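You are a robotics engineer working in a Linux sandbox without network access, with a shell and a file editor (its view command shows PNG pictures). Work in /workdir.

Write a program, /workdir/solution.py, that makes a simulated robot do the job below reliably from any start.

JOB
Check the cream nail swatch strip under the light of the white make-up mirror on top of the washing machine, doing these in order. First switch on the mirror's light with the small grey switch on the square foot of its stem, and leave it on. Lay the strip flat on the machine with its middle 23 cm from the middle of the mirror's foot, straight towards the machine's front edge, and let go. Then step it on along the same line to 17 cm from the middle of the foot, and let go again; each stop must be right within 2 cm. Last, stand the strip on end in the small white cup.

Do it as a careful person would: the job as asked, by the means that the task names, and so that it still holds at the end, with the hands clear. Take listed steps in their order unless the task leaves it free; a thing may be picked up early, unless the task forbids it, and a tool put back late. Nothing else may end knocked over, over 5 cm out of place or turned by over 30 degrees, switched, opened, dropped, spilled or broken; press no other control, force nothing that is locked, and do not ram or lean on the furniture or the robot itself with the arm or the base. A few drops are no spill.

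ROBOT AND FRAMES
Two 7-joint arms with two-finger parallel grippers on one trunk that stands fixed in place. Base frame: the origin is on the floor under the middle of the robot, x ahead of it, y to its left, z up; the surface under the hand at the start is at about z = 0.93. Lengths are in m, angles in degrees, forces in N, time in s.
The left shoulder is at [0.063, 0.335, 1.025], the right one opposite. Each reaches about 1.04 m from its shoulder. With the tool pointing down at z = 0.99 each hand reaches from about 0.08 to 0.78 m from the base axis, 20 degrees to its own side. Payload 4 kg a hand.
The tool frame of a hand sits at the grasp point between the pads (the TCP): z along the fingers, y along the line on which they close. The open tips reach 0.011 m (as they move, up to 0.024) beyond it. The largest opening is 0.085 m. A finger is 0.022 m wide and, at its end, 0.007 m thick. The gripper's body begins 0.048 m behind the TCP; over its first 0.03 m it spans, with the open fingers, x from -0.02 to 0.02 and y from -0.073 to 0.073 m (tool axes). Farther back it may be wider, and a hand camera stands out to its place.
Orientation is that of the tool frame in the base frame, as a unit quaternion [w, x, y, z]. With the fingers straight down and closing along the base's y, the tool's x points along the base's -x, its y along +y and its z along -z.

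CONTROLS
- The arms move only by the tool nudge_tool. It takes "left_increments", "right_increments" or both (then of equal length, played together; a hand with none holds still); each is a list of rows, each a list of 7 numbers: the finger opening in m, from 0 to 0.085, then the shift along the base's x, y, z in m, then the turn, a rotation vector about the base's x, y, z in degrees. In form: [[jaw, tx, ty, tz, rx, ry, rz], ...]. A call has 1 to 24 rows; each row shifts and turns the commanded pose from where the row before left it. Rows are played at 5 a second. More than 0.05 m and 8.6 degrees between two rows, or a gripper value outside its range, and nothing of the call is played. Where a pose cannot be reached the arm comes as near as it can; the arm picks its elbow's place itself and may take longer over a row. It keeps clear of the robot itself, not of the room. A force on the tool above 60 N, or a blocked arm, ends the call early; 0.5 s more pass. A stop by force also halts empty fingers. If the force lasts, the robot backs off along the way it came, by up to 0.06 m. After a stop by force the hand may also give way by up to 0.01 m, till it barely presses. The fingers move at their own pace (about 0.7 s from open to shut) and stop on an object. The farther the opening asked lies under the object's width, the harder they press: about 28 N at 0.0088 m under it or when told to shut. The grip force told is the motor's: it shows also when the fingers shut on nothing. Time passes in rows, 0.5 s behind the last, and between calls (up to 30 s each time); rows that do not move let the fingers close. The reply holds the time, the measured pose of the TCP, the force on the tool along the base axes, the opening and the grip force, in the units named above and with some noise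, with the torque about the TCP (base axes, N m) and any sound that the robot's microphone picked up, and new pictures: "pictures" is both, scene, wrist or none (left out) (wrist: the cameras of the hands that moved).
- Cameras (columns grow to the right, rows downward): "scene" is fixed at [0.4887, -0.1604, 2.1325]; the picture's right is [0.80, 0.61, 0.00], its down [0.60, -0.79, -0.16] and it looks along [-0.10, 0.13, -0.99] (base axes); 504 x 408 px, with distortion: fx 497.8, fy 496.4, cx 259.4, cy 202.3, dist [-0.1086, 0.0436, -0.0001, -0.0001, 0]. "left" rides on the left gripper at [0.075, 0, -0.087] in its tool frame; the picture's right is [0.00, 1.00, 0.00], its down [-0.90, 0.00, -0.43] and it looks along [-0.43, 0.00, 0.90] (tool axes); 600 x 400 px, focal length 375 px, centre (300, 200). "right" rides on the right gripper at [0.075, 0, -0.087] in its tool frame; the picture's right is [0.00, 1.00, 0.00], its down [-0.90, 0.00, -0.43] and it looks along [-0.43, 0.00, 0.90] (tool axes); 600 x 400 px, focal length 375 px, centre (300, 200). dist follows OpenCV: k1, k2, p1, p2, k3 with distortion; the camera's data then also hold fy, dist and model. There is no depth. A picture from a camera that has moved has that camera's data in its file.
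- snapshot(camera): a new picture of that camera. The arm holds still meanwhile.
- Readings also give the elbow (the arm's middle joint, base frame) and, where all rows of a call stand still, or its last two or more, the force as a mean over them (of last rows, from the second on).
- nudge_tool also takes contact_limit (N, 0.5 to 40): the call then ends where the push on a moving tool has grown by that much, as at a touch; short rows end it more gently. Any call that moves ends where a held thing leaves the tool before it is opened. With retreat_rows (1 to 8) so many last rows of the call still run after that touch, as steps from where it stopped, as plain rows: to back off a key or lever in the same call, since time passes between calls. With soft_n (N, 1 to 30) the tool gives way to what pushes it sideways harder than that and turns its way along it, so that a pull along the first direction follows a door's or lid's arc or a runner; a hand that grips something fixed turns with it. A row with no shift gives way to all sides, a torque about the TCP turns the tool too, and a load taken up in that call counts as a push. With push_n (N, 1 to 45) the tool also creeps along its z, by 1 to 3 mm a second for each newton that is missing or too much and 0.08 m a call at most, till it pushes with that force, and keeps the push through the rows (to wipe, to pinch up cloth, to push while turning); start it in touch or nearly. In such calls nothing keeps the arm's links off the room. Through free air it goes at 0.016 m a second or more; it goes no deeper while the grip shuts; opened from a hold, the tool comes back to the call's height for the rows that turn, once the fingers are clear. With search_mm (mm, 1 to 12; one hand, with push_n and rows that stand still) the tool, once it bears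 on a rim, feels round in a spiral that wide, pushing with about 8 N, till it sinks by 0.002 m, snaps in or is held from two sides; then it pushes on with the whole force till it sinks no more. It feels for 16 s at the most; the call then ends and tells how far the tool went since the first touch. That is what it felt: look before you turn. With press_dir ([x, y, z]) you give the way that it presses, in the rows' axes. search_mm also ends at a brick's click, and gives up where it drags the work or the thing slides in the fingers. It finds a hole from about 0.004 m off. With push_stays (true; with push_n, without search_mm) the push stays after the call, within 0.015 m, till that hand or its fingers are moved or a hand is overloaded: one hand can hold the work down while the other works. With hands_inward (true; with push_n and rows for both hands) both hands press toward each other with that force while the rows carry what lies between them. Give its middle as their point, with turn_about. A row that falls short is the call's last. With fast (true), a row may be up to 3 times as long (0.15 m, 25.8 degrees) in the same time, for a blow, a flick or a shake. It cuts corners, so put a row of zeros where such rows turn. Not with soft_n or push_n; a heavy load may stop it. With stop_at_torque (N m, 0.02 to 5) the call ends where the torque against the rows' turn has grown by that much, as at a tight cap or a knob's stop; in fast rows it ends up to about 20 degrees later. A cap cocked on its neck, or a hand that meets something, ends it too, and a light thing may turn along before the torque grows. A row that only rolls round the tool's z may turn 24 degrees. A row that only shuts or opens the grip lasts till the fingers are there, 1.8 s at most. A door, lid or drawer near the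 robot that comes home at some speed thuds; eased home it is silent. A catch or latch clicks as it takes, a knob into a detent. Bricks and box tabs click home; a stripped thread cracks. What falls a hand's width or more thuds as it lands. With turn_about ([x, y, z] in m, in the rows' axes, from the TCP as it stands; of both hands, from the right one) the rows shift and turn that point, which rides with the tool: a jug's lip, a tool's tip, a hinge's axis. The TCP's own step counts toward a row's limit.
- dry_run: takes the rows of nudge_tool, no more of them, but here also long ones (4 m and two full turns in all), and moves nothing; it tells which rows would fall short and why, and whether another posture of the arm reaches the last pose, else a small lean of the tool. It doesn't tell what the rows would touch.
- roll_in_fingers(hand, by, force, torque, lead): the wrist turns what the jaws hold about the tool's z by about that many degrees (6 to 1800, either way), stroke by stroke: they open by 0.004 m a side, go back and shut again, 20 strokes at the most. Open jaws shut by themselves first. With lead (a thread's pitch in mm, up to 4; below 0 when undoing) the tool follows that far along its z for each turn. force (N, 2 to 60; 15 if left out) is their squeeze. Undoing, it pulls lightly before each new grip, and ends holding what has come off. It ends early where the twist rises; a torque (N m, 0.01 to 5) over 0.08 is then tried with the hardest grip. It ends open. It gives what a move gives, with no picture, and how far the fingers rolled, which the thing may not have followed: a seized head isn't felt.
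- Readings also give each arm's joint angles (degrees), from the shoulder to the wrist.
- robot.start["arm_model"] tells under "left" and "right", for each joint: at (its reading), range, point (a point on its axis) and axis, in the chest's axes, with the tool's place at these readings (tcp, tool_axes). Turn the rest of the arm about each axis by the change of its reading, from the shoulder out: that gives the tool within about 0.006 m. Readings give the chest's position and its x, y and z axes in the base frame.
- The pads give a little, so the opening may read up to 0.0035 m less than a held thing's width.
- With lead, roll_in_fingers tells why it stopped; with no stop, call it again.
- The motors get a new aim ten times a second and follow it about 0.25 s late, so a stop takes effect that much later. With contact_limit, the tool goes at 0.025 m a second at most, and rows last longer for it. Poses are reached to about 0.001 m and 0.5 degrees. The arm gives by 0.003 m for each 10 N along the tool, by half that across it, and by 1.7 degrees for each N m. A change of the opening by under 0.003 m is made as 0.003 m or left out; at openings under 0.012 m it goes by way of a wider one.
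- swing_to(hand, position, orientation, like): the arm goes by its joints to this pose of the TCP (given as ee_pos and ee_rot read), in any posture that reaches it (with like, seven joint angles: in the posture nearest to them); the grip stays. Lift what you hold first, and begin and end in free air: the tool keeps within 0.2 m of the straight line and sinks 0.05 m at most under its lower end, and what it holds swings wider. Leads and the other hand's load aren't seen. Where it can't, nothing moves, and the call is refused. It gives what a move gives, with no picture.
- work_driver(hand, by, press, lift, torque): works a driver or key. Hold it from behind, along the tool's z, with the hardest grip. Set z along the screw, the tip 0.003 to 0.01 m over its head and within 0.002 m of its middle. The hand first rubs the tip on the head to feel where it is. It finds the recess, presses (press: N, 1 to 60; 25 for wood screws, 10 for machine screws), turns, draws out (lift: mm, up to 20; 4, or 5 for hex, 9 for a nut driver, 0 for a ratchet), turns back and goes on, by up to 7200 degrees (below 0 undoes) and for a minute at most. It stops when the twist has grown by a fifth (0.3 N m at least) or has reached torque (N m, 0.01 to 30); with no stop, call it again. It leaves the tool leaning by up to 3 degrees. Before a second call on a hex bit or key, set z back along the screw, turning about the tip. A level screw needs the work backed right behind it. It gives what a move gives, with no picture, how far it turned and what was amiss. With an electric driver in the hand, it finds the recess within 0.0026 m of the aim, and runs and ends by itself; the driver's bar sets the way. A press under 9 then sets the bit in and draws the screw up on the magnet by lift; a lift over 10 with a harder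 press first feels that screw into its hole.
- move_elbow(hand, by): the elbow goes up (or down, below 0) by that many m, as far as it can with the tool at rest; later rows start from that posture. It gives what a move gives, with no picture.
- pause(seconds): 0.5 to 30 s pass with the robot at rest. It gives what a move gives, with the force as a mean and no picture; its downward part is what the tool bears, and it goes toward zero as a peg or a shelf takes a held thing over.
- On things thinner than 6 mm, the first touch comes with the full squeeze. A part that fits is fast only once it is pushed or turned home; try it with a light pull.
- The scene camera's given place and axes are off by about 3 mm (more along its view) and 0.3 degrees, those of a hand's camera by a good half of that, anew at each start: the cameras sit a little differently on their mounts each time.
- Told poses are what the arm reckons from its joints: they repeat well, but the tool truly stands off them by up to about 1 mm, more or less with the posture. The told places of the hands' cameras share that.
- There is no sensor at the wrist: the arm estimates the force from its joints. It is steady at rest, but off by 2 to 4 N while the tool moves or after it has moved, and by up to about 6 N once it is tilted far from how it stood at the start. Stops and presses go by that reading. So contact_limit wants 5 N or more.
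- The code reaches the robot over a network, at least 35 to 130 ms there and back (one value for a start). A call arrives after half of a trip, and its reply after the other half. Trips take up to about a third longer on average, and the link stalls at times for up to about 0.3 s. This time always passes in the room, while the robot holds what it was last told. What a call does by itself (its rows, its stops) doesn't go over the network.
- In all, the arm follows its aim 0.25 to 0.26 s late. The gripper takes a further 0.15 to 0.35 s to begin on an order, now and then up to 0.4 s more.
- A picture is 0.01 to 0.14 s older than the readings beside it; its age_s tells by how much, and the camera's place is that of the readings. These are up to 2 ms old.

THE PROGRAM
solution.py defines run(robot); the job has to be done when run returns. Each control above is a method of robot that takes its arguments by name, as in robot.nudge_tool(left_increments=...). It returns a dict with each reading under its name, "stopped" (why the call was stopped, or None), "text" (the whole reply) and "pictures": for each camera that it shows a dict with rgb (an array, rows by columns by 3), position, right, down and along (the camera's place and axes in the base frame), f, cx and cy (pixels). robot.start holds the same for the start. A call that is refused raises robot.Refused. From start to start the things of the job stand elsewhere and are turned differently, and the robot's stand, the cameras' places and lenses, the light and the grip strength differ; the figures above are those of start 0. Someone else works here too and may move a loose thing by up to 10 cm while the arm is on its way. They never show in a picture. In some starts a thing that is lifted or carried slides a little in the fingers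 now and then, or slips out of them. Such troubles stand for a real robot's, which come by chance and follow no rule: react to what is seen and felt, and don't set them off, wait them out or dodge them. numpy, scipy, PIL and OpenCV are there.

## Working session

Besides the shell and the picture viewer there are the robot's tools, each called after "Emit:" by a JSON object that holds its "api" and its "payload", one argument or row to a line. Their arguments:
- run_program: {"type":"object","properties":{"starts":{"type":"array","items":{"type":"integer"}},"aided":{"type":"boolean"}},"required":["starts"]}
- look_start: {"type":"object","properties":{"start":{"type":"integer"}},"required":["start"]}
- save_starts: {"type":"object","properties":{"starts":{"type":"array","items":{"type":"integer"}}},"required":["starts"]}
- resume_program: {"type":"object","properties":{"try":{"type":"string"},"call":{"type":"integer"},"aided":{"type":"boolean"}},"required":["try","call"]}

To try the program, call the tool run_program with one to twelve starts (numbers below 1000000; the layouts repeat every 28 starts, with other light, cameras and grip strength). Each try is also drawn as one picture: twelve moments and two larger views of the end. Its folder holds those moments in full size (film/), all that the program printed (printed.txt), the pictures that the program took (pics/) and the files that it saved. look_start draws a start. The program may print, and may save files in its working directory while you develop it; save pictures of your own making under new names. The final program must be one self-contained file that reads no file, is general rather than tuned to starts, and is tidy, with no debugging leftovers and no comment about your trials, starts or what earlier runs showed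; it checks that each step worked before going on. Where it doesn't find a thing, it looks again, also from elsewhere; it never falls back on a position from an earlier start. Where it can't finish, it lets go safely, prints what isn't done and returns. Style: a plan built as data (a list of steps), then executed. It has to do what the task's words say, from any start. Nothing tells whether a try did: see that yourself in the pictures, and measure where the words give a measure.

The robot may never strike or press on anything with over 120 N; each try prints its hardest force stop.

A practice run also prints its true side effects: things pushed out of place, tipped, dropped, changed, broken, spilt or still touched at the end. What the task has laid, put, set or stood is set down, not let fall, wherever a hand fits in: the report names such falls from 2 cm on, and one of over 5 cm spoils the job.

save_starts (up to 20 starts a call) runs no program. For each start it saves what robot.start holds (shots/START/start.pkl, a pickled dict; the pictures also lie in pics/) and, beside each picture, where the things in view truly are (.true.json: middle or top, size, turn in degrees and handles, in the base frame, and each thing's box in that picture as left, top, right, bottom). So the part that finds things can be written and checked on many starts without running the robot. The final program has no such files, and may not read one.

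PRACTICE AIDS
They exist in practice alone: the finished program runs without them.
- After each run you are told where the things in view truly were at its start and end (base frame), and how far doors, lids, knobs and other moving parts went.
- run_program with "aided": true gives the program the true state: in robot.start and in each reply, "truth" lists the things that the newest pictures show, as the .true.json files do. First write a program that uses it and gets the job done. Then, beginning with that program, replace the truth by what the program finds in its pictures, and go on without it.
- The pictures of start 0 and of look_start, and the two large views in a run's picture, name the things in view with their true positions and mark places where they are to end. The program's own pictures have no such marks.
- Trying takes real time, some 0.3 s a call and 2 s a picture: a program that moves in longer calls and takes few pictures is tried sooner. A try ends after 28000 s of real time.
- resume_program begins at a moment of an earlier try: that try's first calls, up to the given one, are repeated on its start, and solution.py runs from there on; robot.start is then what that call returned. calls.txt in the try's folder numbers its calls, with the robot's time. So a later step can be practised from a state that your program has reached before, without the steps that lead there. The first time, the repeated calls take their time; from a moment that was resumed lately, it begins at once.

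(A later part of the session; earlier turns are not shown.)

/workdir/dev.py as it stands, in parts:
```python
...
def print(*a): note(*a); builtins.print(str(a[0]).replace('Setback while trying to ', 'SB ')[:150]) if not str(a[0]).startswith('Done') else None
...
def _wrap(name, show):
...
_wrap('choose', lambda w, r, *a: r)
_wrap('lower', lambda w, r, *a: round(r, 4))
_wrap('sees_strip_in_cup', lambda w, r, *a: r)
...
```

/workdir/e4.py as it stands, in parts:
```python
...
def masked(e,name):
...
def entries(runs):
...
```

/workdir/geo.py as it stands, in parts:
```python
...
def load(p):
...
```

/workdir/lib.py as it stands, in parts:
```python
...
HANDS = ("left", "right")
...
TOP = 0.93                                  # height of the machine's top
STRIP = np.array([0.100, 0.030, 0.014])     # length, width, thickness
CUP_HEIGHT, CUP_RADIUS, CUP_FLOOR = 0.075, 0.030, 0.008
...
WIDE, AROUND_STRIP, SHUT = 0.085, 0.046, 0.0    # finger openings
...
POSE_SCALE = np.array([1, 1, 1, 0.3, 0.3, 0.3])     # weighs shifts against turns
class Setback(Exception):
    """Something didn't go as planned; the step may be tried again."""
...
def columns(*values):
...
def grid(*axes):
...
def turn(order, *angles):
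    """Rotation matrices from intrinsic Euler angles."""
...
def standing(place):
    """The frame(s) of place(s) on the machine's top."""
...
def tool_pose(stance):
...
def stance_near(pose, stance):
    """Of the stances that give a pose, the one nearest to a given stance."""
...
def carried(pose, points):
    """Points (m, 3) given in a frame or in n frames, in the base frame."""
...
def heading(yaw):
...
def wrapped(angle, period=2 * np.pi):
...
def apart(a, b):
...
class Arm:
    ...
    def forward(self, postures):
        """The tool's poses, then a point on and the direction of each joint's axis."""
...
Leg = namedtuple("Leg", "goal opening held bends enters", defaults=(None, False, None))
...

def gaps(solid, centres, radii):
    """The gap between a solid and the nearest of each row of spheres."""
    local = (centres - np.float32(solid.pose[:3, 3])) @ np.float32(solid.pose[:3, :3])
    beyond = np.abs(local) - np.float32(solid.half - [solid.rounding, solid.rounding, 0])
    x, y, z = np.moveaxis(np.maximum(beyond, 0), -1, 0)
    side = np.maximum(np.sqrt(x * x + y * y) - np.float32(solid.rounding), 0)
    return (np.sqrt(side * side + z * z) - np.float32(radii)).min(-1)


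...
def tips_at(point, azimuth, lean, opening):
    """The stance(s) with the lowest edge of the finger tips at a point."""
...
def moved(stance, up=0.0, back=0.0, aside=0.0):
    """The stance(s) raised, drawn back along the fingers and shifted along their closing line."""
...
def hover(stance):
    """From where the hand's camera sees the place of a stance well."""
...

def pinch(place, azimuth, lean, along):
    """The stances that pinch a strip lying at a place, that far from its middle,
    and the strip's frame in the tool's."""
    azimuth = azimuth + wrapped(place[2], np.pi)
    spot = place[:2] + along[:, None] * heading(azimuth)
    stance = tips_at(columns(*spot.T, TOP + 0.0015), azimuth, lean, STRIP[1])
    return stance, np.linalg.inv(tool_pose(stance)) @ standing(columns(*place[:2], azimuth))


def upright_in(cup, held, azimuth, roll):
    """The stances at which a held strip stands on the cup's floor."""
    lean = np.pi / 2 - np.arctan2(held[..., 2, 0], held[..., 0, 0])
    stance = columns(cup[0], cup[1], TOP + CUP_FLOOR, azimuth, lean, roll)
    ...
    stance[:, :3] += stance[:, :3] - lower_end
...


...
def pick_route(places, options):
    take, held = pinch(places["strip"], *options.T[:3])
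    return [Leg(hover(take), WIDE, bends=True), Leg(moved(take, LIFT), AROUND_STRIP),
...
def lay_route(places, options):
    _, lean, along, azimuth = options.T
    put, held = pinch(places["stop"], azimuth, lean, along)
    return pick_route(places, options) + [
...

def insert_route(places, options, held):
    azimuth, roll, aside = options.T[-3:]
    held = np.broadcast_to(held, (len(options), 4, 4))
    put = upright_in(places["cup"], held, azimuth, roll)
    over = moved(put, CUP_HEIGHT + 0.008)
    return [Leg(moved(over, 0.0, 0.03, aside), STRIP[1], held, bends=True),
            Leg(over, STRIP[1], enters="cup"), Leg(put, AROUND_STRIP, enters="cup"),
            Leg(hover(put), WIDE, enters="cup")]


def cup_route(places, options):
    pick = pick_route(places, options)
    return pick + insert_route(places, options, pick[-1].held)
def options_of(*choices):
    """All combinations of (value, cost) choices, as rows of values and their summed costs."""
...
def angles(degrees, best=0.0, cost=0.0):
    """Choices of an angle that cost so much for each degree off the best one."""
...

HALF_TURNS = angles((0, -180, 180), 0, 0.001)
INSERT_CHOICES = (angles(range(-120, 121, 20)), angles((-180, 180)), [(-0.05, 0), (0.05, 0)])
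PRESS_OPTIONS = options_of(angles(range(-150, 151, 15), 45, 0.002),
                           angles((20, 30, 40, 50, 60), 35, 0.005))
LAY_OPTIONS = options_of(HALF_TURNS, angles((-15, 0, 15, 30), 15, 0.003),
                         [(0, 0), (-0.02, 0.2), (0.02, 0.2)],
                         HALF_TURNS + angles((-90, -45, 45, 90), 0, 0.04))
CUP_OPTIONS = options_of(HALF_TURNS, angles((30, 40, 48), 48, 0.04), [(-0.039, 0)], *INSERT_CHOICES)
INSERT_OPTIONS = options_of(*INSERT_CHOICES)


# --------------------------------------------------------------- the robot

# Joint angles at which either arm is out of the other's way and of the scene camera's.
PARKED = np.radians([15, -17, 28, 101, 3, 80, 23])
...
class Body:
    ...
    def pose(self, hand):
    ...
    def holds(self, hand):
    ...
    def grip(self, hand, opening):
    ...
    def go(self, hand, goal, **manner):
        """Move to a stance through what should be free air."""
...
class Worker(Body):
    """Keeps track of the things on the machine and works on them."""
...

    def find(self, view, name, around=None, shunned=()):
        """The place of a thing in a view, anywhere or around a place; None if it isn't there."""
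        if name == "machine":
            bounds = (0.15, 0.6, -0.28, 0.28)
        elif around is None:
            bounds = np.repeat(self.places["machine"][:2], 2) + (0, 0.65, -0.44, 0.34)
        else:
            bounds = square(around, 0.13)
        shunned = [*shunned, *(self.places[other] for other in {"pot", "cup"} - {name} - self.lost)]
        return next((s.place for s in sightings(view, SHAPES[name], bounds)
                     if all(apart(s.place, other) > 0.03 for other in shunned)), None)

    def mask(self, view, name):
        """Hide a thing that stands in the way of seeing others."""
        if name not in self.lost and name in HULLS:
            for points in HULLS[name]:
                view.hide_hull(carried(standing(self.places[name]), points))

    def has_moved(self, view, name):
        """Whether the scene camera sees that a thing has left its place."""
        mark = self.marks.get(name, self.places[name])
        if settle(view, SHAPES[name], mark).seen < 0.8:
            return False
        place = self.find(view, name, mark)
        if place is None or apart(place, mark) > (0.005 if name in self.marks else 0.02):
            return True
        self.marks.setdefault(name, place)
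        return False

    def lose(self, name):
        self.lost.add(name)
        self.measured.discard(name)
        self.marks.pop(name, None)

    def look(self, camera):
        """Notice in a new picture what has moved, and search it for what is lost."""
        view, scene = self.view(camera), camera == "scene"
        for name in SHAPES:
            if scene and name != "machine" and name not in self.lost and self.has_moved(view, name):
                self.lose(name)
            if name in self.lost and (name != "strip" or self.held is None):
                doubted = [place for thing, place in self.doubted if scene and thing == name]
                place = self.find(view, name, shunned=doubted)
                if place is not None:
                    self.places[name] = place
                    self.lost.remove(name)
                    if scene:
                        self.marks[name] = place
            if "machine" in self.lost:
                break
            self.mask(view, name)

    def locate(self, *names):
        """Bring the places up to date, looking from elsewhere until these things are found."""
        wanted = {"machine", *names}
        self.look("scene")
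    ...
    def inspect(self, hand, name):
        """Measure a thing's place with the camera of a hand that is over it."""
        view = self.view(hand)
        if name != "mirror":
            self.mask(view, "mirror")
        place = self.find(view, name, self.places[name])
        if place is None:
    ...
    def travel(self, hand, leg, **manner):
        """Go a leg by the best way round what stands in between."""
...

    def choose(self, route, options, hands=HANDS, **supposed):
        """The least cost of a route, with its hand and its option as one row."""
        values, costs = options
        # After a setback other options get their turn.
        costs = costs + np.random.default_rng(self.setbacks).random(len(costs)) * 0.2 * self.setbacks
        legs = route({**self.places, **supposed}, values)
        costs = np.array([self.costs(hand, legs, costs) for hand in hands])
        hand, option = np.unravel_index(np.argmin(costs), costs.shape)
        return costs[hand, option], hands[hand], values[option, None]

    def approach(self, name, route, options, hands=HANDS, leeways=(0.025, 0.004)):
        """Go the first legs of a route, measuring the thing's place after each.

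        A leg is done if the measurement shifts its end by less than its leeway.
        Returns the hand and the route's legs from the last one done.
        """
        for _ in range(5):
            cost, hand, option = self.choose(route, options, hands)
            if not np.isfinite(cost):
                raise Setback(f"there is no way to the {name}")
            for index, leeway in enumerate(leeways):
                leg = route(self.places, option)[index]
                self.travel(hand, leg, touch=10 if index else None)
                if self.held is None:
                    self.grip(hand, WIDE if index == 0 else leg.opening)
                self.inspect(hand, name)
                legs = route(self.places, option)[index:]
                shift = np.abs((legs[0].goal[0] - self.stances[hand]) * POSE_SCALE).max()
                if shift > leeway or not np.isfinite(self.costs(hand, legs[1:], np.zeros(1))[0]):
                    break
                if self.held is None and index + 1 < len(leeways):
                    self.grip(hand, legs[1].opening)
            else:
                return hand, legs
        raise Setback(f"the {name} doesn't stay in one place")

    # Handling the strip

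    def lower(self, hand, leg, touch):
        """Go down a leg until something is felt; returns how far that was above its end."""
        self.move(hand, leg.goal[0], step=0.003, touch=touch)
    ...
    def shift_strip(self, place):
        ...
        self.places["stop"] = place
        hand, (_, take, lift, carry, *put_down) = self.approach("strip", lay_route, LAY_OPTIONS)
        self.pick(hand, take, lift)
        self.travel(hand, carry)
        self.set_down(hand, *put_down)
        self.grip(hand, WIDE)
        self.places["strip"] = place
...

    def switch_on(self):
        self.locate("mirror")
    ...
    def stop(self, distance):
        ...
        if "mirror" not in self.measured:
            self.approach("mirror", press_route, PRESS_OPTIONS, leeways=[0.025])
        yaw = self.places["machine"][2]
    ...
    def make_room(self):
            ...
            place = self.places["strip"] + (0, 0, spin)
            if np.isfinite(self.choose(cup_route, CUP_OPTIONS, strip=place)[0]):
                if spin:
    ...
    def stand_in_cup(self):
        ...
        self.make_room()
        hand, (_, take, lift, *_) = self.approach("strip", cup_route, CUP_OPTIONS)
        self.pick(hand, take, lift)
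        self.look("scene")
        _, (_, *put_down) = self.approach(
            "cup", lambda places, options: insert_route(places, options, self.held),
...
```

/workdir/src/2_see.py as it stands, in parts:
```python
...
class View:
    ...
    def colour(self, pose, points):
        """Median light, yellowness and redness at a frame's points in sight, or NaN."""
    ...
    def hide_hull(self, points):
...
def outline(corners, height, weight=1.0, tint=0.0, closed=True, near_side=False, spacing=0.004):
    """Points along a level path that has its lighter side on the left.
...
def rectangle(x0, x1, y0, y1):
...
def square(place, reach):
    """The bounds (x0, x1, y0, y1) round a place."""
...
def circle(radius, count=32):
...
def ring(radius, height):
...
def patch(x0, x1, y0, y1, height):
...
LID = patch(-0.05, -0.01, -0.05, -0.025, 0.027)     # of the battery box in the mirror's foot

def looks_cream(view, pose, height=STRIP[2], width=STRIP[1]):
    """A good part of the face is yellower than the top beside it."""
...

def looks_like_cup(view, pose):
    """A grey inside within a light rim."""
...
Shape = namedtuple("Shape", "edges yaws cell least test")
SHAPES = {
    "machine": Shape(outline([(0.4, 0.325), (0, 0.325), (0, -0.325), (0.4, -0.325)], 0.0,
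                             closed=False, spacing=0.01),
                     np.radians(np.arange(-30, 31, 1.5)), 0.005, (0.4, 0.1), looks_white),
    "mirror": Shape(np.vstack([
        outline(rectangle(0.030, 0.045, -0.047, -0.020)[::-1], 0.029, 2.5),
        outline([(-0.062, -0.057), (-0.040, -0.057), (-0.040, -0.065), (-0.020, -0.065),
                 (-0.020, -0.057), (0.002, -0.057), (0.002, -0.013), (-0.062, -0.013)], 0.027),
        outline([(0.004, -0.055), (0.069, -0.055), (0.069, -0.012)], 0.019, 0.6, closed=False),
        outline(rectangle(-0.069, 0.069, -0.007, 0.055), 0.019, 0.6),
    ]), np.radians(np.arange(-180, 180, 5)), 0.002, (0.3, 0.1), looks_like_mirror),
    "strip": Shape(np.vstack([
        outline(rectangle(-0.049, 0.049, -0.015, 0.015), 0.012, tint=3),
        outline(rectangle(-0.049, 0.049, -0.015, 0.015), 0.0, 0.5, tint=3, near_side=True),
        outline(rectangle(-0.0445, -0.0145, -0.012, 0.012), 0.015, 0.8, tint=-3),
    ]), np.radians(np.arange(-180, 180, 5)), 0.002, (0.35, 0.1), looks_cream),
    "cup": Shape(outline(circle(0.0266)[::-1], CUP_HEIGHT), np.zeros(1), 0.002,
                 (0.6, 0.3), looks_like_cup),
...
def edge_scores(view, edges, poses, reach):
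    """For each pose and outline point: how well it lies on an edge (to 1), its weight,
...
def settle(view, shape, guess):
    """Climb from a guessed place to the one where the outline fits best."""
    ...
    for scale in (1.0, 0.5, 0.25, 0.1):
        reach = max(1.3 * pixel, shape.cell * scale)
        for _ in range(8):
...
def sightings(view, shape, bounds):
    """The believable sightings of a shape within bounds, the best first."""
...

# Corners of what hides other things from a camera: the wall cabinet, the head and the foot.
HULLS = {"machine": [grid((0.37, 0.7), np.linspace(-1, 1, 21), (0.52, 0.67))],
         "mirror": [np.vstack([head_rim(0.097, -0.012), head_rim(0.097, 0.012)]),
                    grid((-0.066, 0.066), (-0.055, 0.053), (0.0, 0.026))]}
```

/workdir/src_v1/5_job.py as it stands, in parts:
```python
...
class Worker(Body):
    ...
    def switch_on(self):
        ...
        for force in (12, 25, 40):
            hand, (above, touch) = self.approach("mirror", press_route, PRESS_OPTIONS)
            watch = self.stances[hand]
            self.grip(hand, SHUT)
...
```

```bash
cd /workdir && cat > e8.py <<'E'
from e4 import *
np.set_printoptions(precision=2,suppress=True,linewidth=220)
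E=entries([6,7]); sh=SHAPES['mirror']
segs=[('rock',[(0.030,-0.020),(0.045,-0.020),(0.045,-0.047),(0.030,-0.047),(0.030,-0.020)],.029),
('lid',[(-0.062, -0.057), (-0.040, -0.057), (-0.040, -0.065), (-0.020, -0.065),(-0.020, -0.057), (0.002, -0.057), (0.002, -0.013), (-0.062, -0.013),(-0.062, -0.057)],.027),
('sw',[(0.005,-0.012),(0.005, -0.055), (0.069, -0.055), (0.069, -0.012),(0.005,-0.012)],.019),
('main',[(-.069,-.007),(.069,-.007),(.069,.055),(-.069,.055),(-.069,-.007)],.019),
('bottom',[(-.069,.055),(-.069,-.007),(-.062,-.007),(-.062,-.056),(.069,-.056),(.069,.055),(-.069,.055)],.001)]
offs=np.arange(-4,4.1,1)/1000; out={}
for e in E:
    if 'mirror' not in e['truth']: continue
    kind='scene' if e['camera']=='scene' else 'hover' if 'switch_on' in e['stack'] else 'other'
    if e['held'] is not None or (kind=='other' and e['id'][0]!='S'): continue
    v=masked(e,'mirror'); t=np.r_[e['truth']['mirror'],0]
    S=[settle(v,sh,t+[a,b,0]) for a in(-.005,0,.005) for b in(-.005,0,.005)] if kind=='scene' else [settle(v,sh,t)]
    s=max(S,key=lambda s:s.fit)
    if s.seen<.7: continue
    P=standing(s.place); reach=max(.001,1.3*np.linalg.norm(P[:3,3]-v.eye)/v.camera['f'])
    for n,c,z in segs:
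        for i,(a,b) in enumerate(zip(c,c[1:])):
            ed=outline([a,b],z,closed=False,near_side=n=='bottom'); r=[]
            for o in offs:
                e2=ed.copy(); e2[:,:3]-=o*e2[:,3:6]
                with np.errstate(all='ignore'): sc,w,seen=edge_scores(v,e2,P[None],reach)
                r.append(sc[seen].mean() if seen.mean()>.5 and np.isfinite(w).all() else np.nan)
            out.setdefault((n,a,b),{}).setdefault(kind,[]).append(r)
for k,d in out.items():
    line=f'{k[0]:6s}{str(np.array(k[1:]).ravel()*1000):26s}'
    for kind in('scene','hover','other'):
        A=np.array(d.get(kind,[[np.nan]*9])); A=A[np.isfinite(A).all(1)]
        if len(A): m=A.mean(0); line+=f' | {kind[:2]} n{len(A):3d} at0 {m[4]:5.2f} best {offs[m.argmax()]*1000:+.0f} {m.max():.2f}'
        else: line+=' |'+' '*31
    print(line)
E
export OMP_NUM_THREADS=1; python e8.py
```

```text
rock  [ 30. -20.  45. -20.]      | sc n 80 at0  0.69 best +0 0.69 | ho n 20 at0  0.67 best +0 0.67 | ot n 11 at0  0.66 best +1 0.68
rock  [ 45. -20.  45. -47.]      | sc n 80 at0  0.76 best -2 0.80 | ho n 20 at0  0.25 best -2 0.71 | ot n  9 at0  0.37 best -1 0.40
rock  [ 45. -47.  30. -47.]      | sc n 80 at0  0.83 best +0 0.83 | ho n 20 at0  0.56 best -2 0.76 | ot n 11 at0  0.78 best -1 0.78
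rock  [ 30. -47.  30. -20.]      | sc n 83 at0  0.79 best -1 0.80 | ho n 20 at0  0.57 best +0 0.57 | ot n 11 at0  0.42 best -4 0.69
lid   [-62. -57. -40. -57.]      | sc n 81 at0  0.78 best +0 0.78 | ho n 20 at0  0.80 best +0 0.80 | ot n 11 at0  0.81 best +0 0.81
lid   [-40. -57. -40. -65.]      | sc n 80 at0  0.78 best +0 0.78 | ho n 20 at0  0.79 best +1 0.85 | ot n 11 at0  0.74 best -1 0.77
lid   [-40. -65. -20. -65.]      | sc n 79 at0  0.77 best +0 0.77 | ho n 20 at0  0.84 best +0 0.84 | ot n 11 at0  0.77 best +0 0.77
lid   [-20. -65. -20. -57.]      | sc n 79 at0  0.81 best +1 0.81 | ho n 20 at0  0.77 best -1 0.84 | ot n 11 at0  0.58 best +2 0.72
lid   [-20. -57.   2. -57.]      | sc n 79 at0  0.82 best +1 0.82 | ho n 20 at0  0.81 best +0 0.81 | ot n 11 at0  0.77 best +0 0.77
lid   [  2. -57.   2. -13.]      | sc n 83 at0  0.58 best -2 0.64 | ho n 20 at0  0.72 best -1 0.80 | ot n 11 at0  0.32 best +3 0.45
lid   [  2. -13. -62. -13.]      | sc n 83 at0  0.69 best -1 0.71 | ho n 20 at0  0.91 best +0 0.91 | ot n 11 at0  0.88 best +0 0.88
lid   [-62. -13. -62. -57.]      | sc n 83 at0  0.70 best +1 0.72 | ho n  2 at0  0.41 best +0 0.41 | ot n 11 at0  0.15 best -3 0.39
sw    [  5. -12.   5. -55.]      | sc n 83 at0 -0.40 best -4 0.38 | ho n 20 at0  0.76 best +0 0.76 | ot n 11 at0 -0.08 best +4 -0.06
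sw    [  5. -55.  69. -55.]      | sc n 82 at0  0.69 best +2 0.74 | ho n 20 at0  0.57 best +4 0.69 | ot n 11 at0  0.60 best +2 0.69
sw    [ 69. -55.  69. -12.]      | sc n 72 at0  0.83 best +1 0.84 | ho n 20 at0  0.85 best +0 0.85 | ot n  4 at0  0.15 best +4 0.38
sw    [ 69. -12.   5. -12.]      | sc n 83 at0  0.43 best -1 0.45 | ho n 20 at0  0.45 best +2 0.74 | ot n 11 at0  0.50 best +1 0.54
main  [-69.  -7.  69.  -7.]      | sc n 83 at0  0.64 best -1 0.68 | ho n 20 at0  0.79 best +0 0.79 | ot n 11 at0  0.71 best -1 0.73
main  [69. -7. 69. 55.]          | sc n 72 at0  0.59 best +2 0.61 | ho n 20 at0  0.64 best +0 0.64 | ot n  4 at0  0.16 best +4 0.24
main  [ 69.  55. -69.  55.]      | sc n 83 at0  0.51 best +0 0.51 | ho n 20 at0 -0.01 best +2 0.41 | ot n  9 at0  0.75 best +1 0.76
main  [-69.  55. -69.  -7.]      | sc n 82 at0  0.67 best +0 0.67 | ho n 16 at0  0.11 best +2 0.66 | ot n  9 at0  0.52 best -4 0.57
bottom[-69.  55. -69.  -7.]      | sc n 58 at0  0.46 best -4 0.63 |                                | ot n  9 at0 -0.45 best -4 -0.17
bottom[-69.  -7. -62.  -7.]      | sc n 24 at0  0.21 best -4 0.66 |                                | ot n  6 at0 -0.35 best +2 -0.18
bottom[-62.  -7. -62. -56.]      | sc n 62 at0  0.40 best -4 0.61 |                                | ot n 11 at0 -0.55 best -4 -0.41
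bottom[-62. -56.  69. -56.]      | sc n 23 at0  0.61 best -2 0.73 | ho n 20 at0  0.48 best +1 0.61 | ot n  4 at0  0.19 best -4 0.58
bottom[ 69. -56.  69.  55.]      |                                |                                |                               
bottom[ 69.  55. -69.  55.]      | sc n  1 at0  0.71 best -2 0.73 |                                |                               
```

```bash
cd /workdir && python - <<'E'
def sub(path, old, new, count=1):
    s=open(path).read(); assert old in s, (path, old); open(path,'w').write(s.replace(old,new,count))
def between(path,a,z,new):
    t=open(path).read(); i=t.index(a); j=t.index(z,i); open(path,'w').write(t[:i]+new+t[j:])
s='src/2_see.py'
between(s,"def looks_cream(","def looks_like_cup(",'''def looks_cream(view, pose):
    """The strip's face is yellower than its label, or a little yellower than the top."""
    face = view.colour(pose, patch(-0.005, 0.042, -0.008, 0.008, STRIP[2]))
    label = view.colour(pose, patch(-0.04, -0.02, -0.008, 0.008, STRIP[2]))
    beside = grid(np.linspace(-0.005, 0.042, 7), (-0.038, -0.03, 0.03, 0.038), [0])
    light, yellow, _ = face - view.colour(pose, beside)
    return 0.06 < face[1] - label[1] < 0.25 or (0.025 < yellow < 0.09 and abs(light) < 0.25)


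def looks_like_mirror(view, pose):
    """The rocker is a grey spot on the white foot."""
    rocker = view.colour(pose, ring(0.004, 0.029) + (0.037, -0.034, 0))
    around = view.colour(pose, ring(0.021, 0.022) + (0.037, -0.034, 0))
    lid = view.colour(pose, LID)
    return 0.15 < around[0] - rocker[0] and 0.22 < lid[0] - rocker[0] < 1.3 and lid[1] < 0.35


''')
between(s,'    "mirror": Shape(','    "strip": Shape(','''    "mirror": Shape(np.vstack([
        outline(rectangle(0.030, 0.046, -0.048, -0.020)[::-1], 0.029, 2.5),
        outline([(-0.062, -0.057), (-0.040, -0.057), (-0.040, -0.065), (-0.020, -0.065),
                 (-0.020, -0.057), (0.001, -0.057), (0.001, -0.013), (-0.062, -0.013)], 0.027),
        outline([(0.005, -0.057), (0.069, -0.057), (0.069, -0.011), (0.005, -0.011)], 0.019, 0.6,
                closed=False),
        outline(rectangle(-0.070, 0.069, -0.007, 0.056), 0.019, 0.6),
    ]), np.radians(np.arange(-180, 180, 5)), 0.002, (0.45, 0.0), looks_like_mirror),
    "pot": Shape(outline(circle(0.022)[::-1], 0.018), np.zeros(1), 0.002, (0.4, 0.0), looks_red),
    "cup": Shape(outline(circle(0.0266)[::-1], CUP_HEIGHT), np.zeros(1), 0.002,
                 (0.62, 0.35), looks_like_cup),
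''')
t=open(s).read(); i=t.rindex('    "cup": Shape('); j=t.index("}\n",i); open(s,'w').write(t[:i]+t[j:])
sub(s,"(0.35, 0.1), looks_cream","(0.46, -0.15), looks_cream")
sub(s,"max(1.3 * pixel, shape.cell * scale)","max(1.3 * pixel, shape.cell * scale, 0.001)")
sub(s,"def looks_cream","def looks_cream") 
sub(s,'''         "mirror": [np.vstack([head_rim''','''         "strip": [grid((-0.053, 0.053), (-0.017, 0.017), (-0.003, 0.017))],
         "mirror": [np.vstack([head_rim''')
sub(s,"# Corners of what hides other things from a camera: the wall cabinet, the head and the foot.","# Corners of what hides other things from a camera; by the machine it is the wall cabinet.")

p='src/4_plan.py'
between(p,"BENDS = ","\n\ndef gaps","""BENDS = np.array([(0, 0, 0), (-0.05, 0, 0), (0, 0.05, 0), (0, -0.05, 0), (0, 0, 0.06), (0, 0, 0.12),
                  (-0.1, 0, 0.05), (-0.2, 0, 0.05), (0, 0.12, 0.03), (0, -0.12, 0.03)])
""")
between(p,"def pinch(","def upright_in(",'''def pinch(place, azimuth, lean, along, aside):
    """The stances that pinch a strip lying at a place, that far off its middle,
    and the pinched strip's frame in the tool's."""
    azimuth = azimuth + wrapped(place[2], np.pi)
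    spot = place[:2] + along[:, None] * heading(azimuth)
    stance = tips_at(columns(*spot.T, TOP + 0.0015), azimuth, lean, STRIP[1])
    held = np.linalg.inv(tool_pose(stance)) @ standing(columns(*place[:2], azimuth))
    return moved(stance, aside=aside), held


''')
sub(p,"options.T[:3])","options.T[:4])")
sub(p,'''    _, lean, along, azimuth = options.T
    put, held = pinch(places["stop"], azimuth, lean, along)''','''    _, lean, along, _, azimuth = options.T
    put, held = pinch(places["stop"], azimuth, lean, along, 0.0)''')
between(p,"def insert_route(","def cup_route(",'''def insert_route(places, options, held):
    azimuth, roll, aside = options.T[-3:]
    held = np.broadcast_to(held, (len(options), 4, 4))
    behind = places["cup"][:2] - 0.06 * heading(azimuth)
    watch = columns(*behind.T, TOP + CUP_HEIGHT + 0.115, azimuth, np.radians(42), roll)
    put = upright_in(places["cup"], held, azimuth, roll)
    return [Leg(moved(watch, aside=aside), STRIP[1], held, bends=True),
            Leg(moved(put, CUP_HEIGHT + 0.008), STRIP[1], held),
            Leg(put, AROUND_STRIP, enters="cup"), Leg(hover(put), WIDE, enters="cup")]


''')
t=open(p).read(); i=t.index("HALF_TURNS = ")
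open(p,'w').write(t[:i]+'''HALF_TURNS = angles((0, -180, 180), 0, 0.001)
OFF_CENTRE = [(0, 0), (-0.004, 0.6), (0.004, 0.6)]      # makes room for one of the fingers
INSERT_CHOICES = (angles(range(-120, 121, 20)), angles((-180, 180)), [(-0.06, 0), (0.06, 0)])
PRESS_OPTIONS = options_of(angles(range(-150, 151, 15), 45, 0.002),
                           angles((20, 30, 40, 50, 60), 35, 0.005))
LAY_OPTIONS = options_of(HALF_TURNS, angles((-15, 0, 15, 30, 45), 22, 0.003),
                         [(0, 0), (-0.02, 0.2), (0.02, 0.2), (-0.035, 0.8), (0.035, 0.8)],
                         OFF_CENTRE, HALF_TURNS + angles((-90, -45, 45, 90), 0, 0.04))
CUP_OPTIONS = options_of(HALF_TURNS, angles((30, 40, 48), 48, 0.04), [(-0.039, 0)], [(0, 0)],
                         *INSERT_CHOICES)
INSERT_OPTIONS = options_of(*INSERT_CHOICES)


''')

j='src/5_job.py'
between(j,"    def find(","    def lose(",'''    def find(self, view, name, around=None, shunned=()):
        """The place of a thing in a view, anywhere or around a place; None if it isn't there."""
        bounds = np.array([0.15, 0.6, -0.28, 0.28])
        if name != "machine":
            bounds = np.repeat(self.places["machine"][:2], 2) + (-0.01, 0.63, -0.38, 0.33)
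        if around is not None:
            bounds = np.clip(square(around, 0.13), bounds[[0, 0, 2, 2]], bounds[[1, 1, 3, 3]])
        shunned = [*shunned, *(self.places[other] for other in {"pot", "cup"} - {name} - self.lost)]
        return next((s.place for s in sightings(view, SHAPES[name], bounds)
                     if all(apart(s.place, other) > 0.03 for other in shunned)), None)

    def view(self, camera, of=None):
        """A new picture with the arms masked, and for a close one what else is in the way."""
        view = super().view(camera)
        for hand in HANDS:
            if self.held is not None and self.holds(hand):
                view.hide_hull(carried(self.pose(hand) @ self.held, *HULLS["strip"]))
        if of not in (None, "mirror"):
            self.mask(view, "mirror")
        return view

    def mask(self, view, name):
        """Hide a thing that stands in the way of seeing others."""
        if name not in self.lost:
            for points in HULLS.get(name, ()):
                view.hide_hull(carried(standing(self.places[name]), points))

    def has_left(self, view, name, place, leeway):
        """Whether a view shows that a thing is no longer at a place."""
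        there = settle(view, SHAPES[name], place)
        found = self.find(view, name, place) if there.seen > 0.6 else None
        if found is not None:
            return apart(found, place) > leeway
        return there.seen > 0.35 and there.fit < 0.4 * min(there.seen / 0.6, 1)

''')
between(j,"    def look(","    def locate(",'''    def look(self, camera):
        """Notice in a new picture what has moved, and search it for what is lost."""
        view, scene = self.view(camera), camera == "scene"
        for name in SHAPES:
            if scene and name != "machine" and name not in self.lost:
                mark, leeway = (self.marks[name], 0.006) if name in self.marks else (self.places[name], 0.02)
                if self.has_left(view, name, mark, leeway):
                    self.lose(name)
            if name in self.lost and (name != "strip" or self.held is None):
                doubted = [place for thing, place in self.doubted if scene and thing == name]
                place = self.find(view, name, shunned=doubted)
                if place is not None:
                    self.places[name] = place
                    self.lost.remove(name)
                    if scene:
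                        self.marks[name] = place
            if "machine" in self.lost:
                break
            self.mask(view, name)

''')
sub(j,'''        view = self.view(hand)
        if name != "mirror":
            self.mask(view, "mirror")
''','''        view = self.view(hand, of=name)
''')
between(j,"    def choose(","    # Handling the strip",'''    def choose(self, route, options, hands=HANDS, **supposed):
        """The hand and the option (as one row) that go a route best; None if none can."""
        values, costs = options
        # After a setback other options get their turn.
        costs = costs + np.random.default_rng(self.setbacks).random(len(costs)) * 0.2 * self.setbacks
        least, choice = np.inf, None
        for part in np.array_split(np.argsort(costs), 1 + len(costs) // 160):
            legs = route({**self.places, **supposed}, values[part])
            for hand in hands if costs[part[0]] < least else ():
                totals = self.costs(hand, legs, costs[part])
                if totals.min() < least:
                    least, choice = totals.min(), (hand, values[part[totals.argmin()], None])
        return choice

    def survey(self, name, route, options, hands=HANDS):
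        """Bring a hand over a thing and measure its place; returns the hand and its route."""
        for _ in range(4):
            choice = self.choose(route, options, hands)
            if choice is None:
                raise Setback(f"there is no way to the {name}")
            hand, option = choice
            self.travel(hand, route(self.places, option)[0])
            if self.held is None:
                self.grip(hand, WIDE)
            self.inspect(hand, name)
            legs = route(self.places, option)
            settled = np.abs((legs[0].goal[0] - self.stances[hand]) * POSE_SCALE).max() < 0.025
            if settled and np.isfinite(self.costs(hand, legs[1:], np.zeros(1))[0]):
                return hand, legs
        raise Setback(f"the {name} can't be got in reach")

    def approach(self, name, route, options, hands=HANDS):
        """Survey a thing, go close over it and see that it is still there."""
        for _ in range(3):
            hand, legs = self.survey(name, route, options, hands)
            if self.held is None:
                self.grip(hand, legs[1].opening)
            self.go(hand, legs[1].goal[0], touch=10)
            if not self.has_left(self.view(hand, of=name), name, self.places[name], 0.006):
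                return hand, legs
            self.go(hand, legs[0].goal[0])
            self.locate(name)
        raise Setback(f"the {name} doesn't stay in one place")

''')
sub(j,"hand, (_, take, lift, carry, *put_down)","hand, (_, _, take, lift, carry, *put_down)")
sub(j,"hand, (_, take, lift, *_)","hand, (_, _, take, lift, *_)")
sub(j,"_, (_, *put_down) = self","_, (_, _, *put_down) = self")
sub(j,'''self.approach(
                "mirror", press_route, PRESS_OPTIONS, leeways=[0.025])
            self.grip(hand, SHUT)
            self.go(hand, above.goal[0], touch=10)
''','''self.approach("mirror", press_route, PRESS_OPTIONS)
''')
sub(j,'self.approach("mirror", press_route, PRESS_OPTIONS, leeways=[0.025])','self.survey("mirror", press_route, PRESS_OPTIONS)')
sub(j,"if np.isfinite(self.choose(cup_route, CUP_OPTIONS, strip=place)[0]):","if self.choose(cup_route, CUP_OPTIONS, strip=place):")
sub('dev.py',"_wrap('lower'","_wrap('has_left', lambda w, r, v, n, *a: (n, bool(r)))\n_wrap('lower'")
E
./mk.sh
cat > p3.py <<'E'
import sys,pickle,time,json
from lib import *
from multiprocessing import Pool
np.set_printoptions(precision=2,suppress=True,linewidth=200)
def world(s):
    T={}
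    for c in ['scene','left','right']:
        for t in json.load(open(f'shots/{s}/pics/000_{c}.true.json'))['things']: T[t['name']]=t
    P=dict(machine=np.r_[np.array(T['washer top']['top'][:2])-[.323,0],0],mirror=np.r_[np.array(T['mirror light switch']['pivot'][:2])-[.037,-.033],0])
    for k,n in (('strip','nail swatch'),('cup','rinsing cup'),('pot','gel polish pot')):
        if n in T: P[k]=np.r_[T[n]['centre'][:2],0]
    return P
class R: pass
def worker(s):
    r=R(); r.start=pickle.load(open(f'shots/{s}/start.pkl','rb')); w=Worker(r); w.places=world(s)
    for h in HANDS:
        w.readings[h+'_joint angles']=np.degrees(PARKED); w.stances[h]=stance_near(w.arms[h].forward(PARKED[None])[0][0],np.zeros(6))
    return w
def cost(w,route,opts,**k):
    c=w.choose(route,opts,**k)
    if c is None: return None
    return f"{c[0][0]} {w.costs(c[0],route({**w.places,**k},c[1]),np.zeros(1))[0]:.2f} {c[1][0]}"
def job(s):
    w=worker(s); m=w.places['mirror']; t=time.time(); line=f'{s:2d}'
    for n,route,o,k in(('press',press_route,PRESS_OPTIONS,{}),('lay',lay_route,LAY_OPTIONS,dict(stop=m-[.23,0,0])),('step',lay_route,LAY_OPTIONS,dict(strip=m-[.23,0,0],stop=m-[.17,0,0])),('cup',cup_route,CUP_OPTIONS,dict(strip=m-[.17,0,0]))):
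        line+=f' | {n} {cost(w,route,o,**k)}'
    return line+f' {time.time()-t:.0f}s'
if __name__=='__main__':
    with Pool(2) as p:
        for l in p.imap(job,[int(x) for x in sys.argv[1:]] or range(28)): print(' '.join(l.split()),flush=True)
E
export OMP_NUM_THREADS=1; python p3.py
```

```text
1086 lib.py
0 | press r 0.17 [1.05 0.87] | lay r 0.24 [0. 0.26 0. 0. 0. ] | step l 0.32 [0. 0.79 0. 0. 0. ] | cup l 1.08 [ 0. 0.84 -0.04 0. 0.35 3.14 -0.06] 15s
1 | press r 0.16 [1.05 0.87] | lay r 0.24 [0. 0.26 0. 0. 0. ] | step r 0.32 [0. 0.79 0. 0. 0. ] | cup r 1.00 [ 0. 0.84 -0.04 0. 1.4 3.14 0.06] 15s
2 | press r 0.16 [1.05 0.87] | lay r 0.61 [0. 0.26 0. 0. 0. ] | step r 0.50 [3.14 0. 0.04 0. 3.14] | cup None 19s
3 | press r 0.26 [0.79 1.05] | lay r 0.26 [0. 0.26 0. 0. 0. ] | step l 0.26 [0. 0.79 0. 0. 0. ] | cup r 0.83 [ 0. 0.84 -0.04 0. 1.4 3.14 -0.06] 15s
4 | press r 0.22 [1.05 1.05] | lay r 0.21 [0. 0.52 0. 0. 0. ] | step l 0.27 [0. 0.79 0. 0. 0. ] | cup l 0.92 [ 0. 0.84 -0.04 0. -0.7 -3.14 -0.06] 14s
5 | press r 0.15 [1.05 0.87] | lay r 0.70 [ 0. -0.26 0. 0. 3.14] | step r 0.54 [0. 0.79 0. 0. 0. ] | cup r 1.10 [ 0. 0.84 -0.04 0. 1.75 3.14 -0.06] 16s
6 | press r 0.17 [1.05 0.87] | lay r 0.23 [0. 0.26 0. 0. 0. ] | step l 0.43 [0. 0.79 0. 0. 0. ] | cup l 1.16 [ 0. 0.84 -0.04 0. 0. 3.14 -0.06] 14s
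7 | press r 0.26 [0.79 1.05] | lay r 0.26 [0. 0.26 0. 0. 0. ] | step r 0.27 [0. 0.79 0. 0. 0. ] | cup l 0.97 [ 0. 0.84 -0.04 0. 1.05 3.14 -0.06] 15s
8 | press r 0.26 [0.79 1.05] | lay l 0.39 [0. 0.26 0. 0. 0. ] | step r 0.61 [ 0. 0.52 -0.02 0. 0. ] | cup r 0.91 [ 0. 0.7 -0.04 0. 1.4 3.14 -0.06] 20s
9 | press r 0.17 [1.05 0.87] | lay r 0.18 [0. 0.26 0. 0. 0. ] | step l 0.30 [0. 0.79 0. 0. 0. ] | cup r 1.00 [ 0. 0.84 -0.04 0. 1.4 3.14 -0.06] 15s
10 | press r 0.22 [1.05 1.05] | lay r 0.20 [0. 0.26 0. 0. 0. ] | step l 0.27 [0. 0.79 0. 0. 0. ] | cup l 0.88 [ 0. 0.84 -0.04 0. -0.7 -3.14 -0.06] 15s
11 | press r 0.16 [1.05 0.87] | lay r 0.25 [0. 0.26 0. 0. 0. ] | step r 0.30 [0. 0.79 0. 0. 0. ] | cup l 1.08 [ 0. 0.84 -0.04 0. -0.7 -3.14 -0.06] 15s
12 | press r 0.16 [1.05 0.87] | lay r 0.22 [0. 0.26 0. 0. 0. ] | step r 0.37 [0. 0.79 0. 0. 0. ] | cup l 1.13 [ 0. 0.84 -0.04 0. 0.35 3.14 -0.06] 16s
13 | press r 0.17 [1.05 0.87] | lay r 1.10 [0. 0.52 0.02 0. 0. ] | step l 0.43 [0. 0.79 0. 0. 0. ] | cup l 1.16 [ 0. 0.84 -0.04 0. 0.35 3.14 -0.06] 21s
14 | press r 0.16 [1.05 0.87] | lay r 0.22 [0. 0.26 0. 0. 0. ] | step r 0.33 [0. 0.79 0. 0. 0. ] | cup l 1.16 [ 0. 0.84 -0.04 0. -0.35 -3.14 -0.06] 14s
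15 | press r 0.17 [1.05 0.87] | lay r 0.19 [0. 0.26 0. 0. 0. ] | step l 0.30 [0. 0.79 0. 0. 0. ] | cup l 0.97 [ 0. 0.84 -0.04 0. -0.7 -3.14 -0.06] 15s
16 | press r 0.16 [1.05 0.87] | lay r 0.23 [0. 0.26 0. 0. 0. ] | step r 0.30 [0. 0.79 0. 0. 0. ] | cup l 1.04 [ 0. 0.84 -0.04 0. -0.7 -3.14 -0.06] 15s
17 | press r 0.16 [1.05 0.87] | lay r 0.24 [ 0. 0. -0.02 0. 0. ] | step l 0.98 [0. 0.52 0. 0. 0. ] | cup r 0.84 [ 0. 0.52 -0.04 0. 2.09 3.14 -0.06] 19s
18 | press r 0.16 [1.05 0.87] | lay r 0.19 [0. 0.26 0. 0. 0. ] | step r 1.08 [0. 0.52 0. 0. 0. ] | cup l 0.81 [ 0. 0.52 -0.04 0. -2.09 -3.14 0.06] 18s
19 | press r 0.18 [1.05 0.87] | lay r 0.24 [0. 0.26 0. 0. 0. ] | step l 0.29 [0. 0.79 0. 0. 0. ] | cup r 0.89 [ 0. 0.84 -0.04 0. 1.4 3.14 -0.06] 14s
20 | press r 0.18 [1.05 0.87] | lay l 0.41 [0. 0.52 0. 0. 0. ] | step l 0.42 [0. 0.79 0. 0. 0. ] | cup l 1.16 [ 0. 0.84 -0.04 0. 0.35 3.14 -0.06] 13s
21 | press r 0.16 [1.05 0.87] | lay l 0.51 [ 0. 0. -0.02 0. 0. ] | step r 1.51 [3.14 0. 0.02 0. 3.14] | cup None 23s
22 | press r 0.16 [1.05 0.87] | lay r 0.26 [ 0. 0. -0.02 0. 0. ] | step r 0.29 [ 0. 0.52 -0.02 0. 0. ] | cup l 0.92 [ 0. 0.52 -0.04 0. -1.05 -3.14 -0.06] 14s
23 | press r 0.21 [1.05 0.87] | lay r 0.19 [0. 0.26 0. 0. 0. ] | step l 0.28 [0. 0.79 0. 0. 0. ] | cup l 0.94 [ 0. 0.84 -0.04 0. -1.4 -3.14 0.06] 15s
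24 | press r 0.16 [1.05 0.87] | lay l 0.27 [0. 0.26 0. 0. 0. ] | step r 0.40 [0. 0.79 0.02 0. 0. ] | cup r 1.03 [ 0. 0.84 -0.04 0. 1.75 3.14 -0.06] 15s
25 | press r 0.21 [1.05 1.05] | lay r 0.25 [0. 0.26 0. 0. 0. ] | step l 0.27 [0. 0.79 0. 0. 0. ] | cup r 0.91 [ 0. 0.84 -0.04 0. 1.05 3.14 -0.06] 14s
26 | press r 0.20 [1.05 0.87] | lay r 0.20 [0. 0.52 0. 0. 0. ] | step r 0.28 [0. 0.79 0. 0. 0. ] | cup r 0.83 [ 0. 0.84 -0.04 0. 1.4 3.14 -0.06] 14s
27 | press r 0.26 [0.79 1.05] | lay r 0.23 [0. 0.26 0. 0. 0. ] | step l 0.27 [0. 0.79 0. 0. 0. ] | cup r 0.85 [ 0. 0.84 -0.04 0. 1.4 3.14 -0.06] 14s
```

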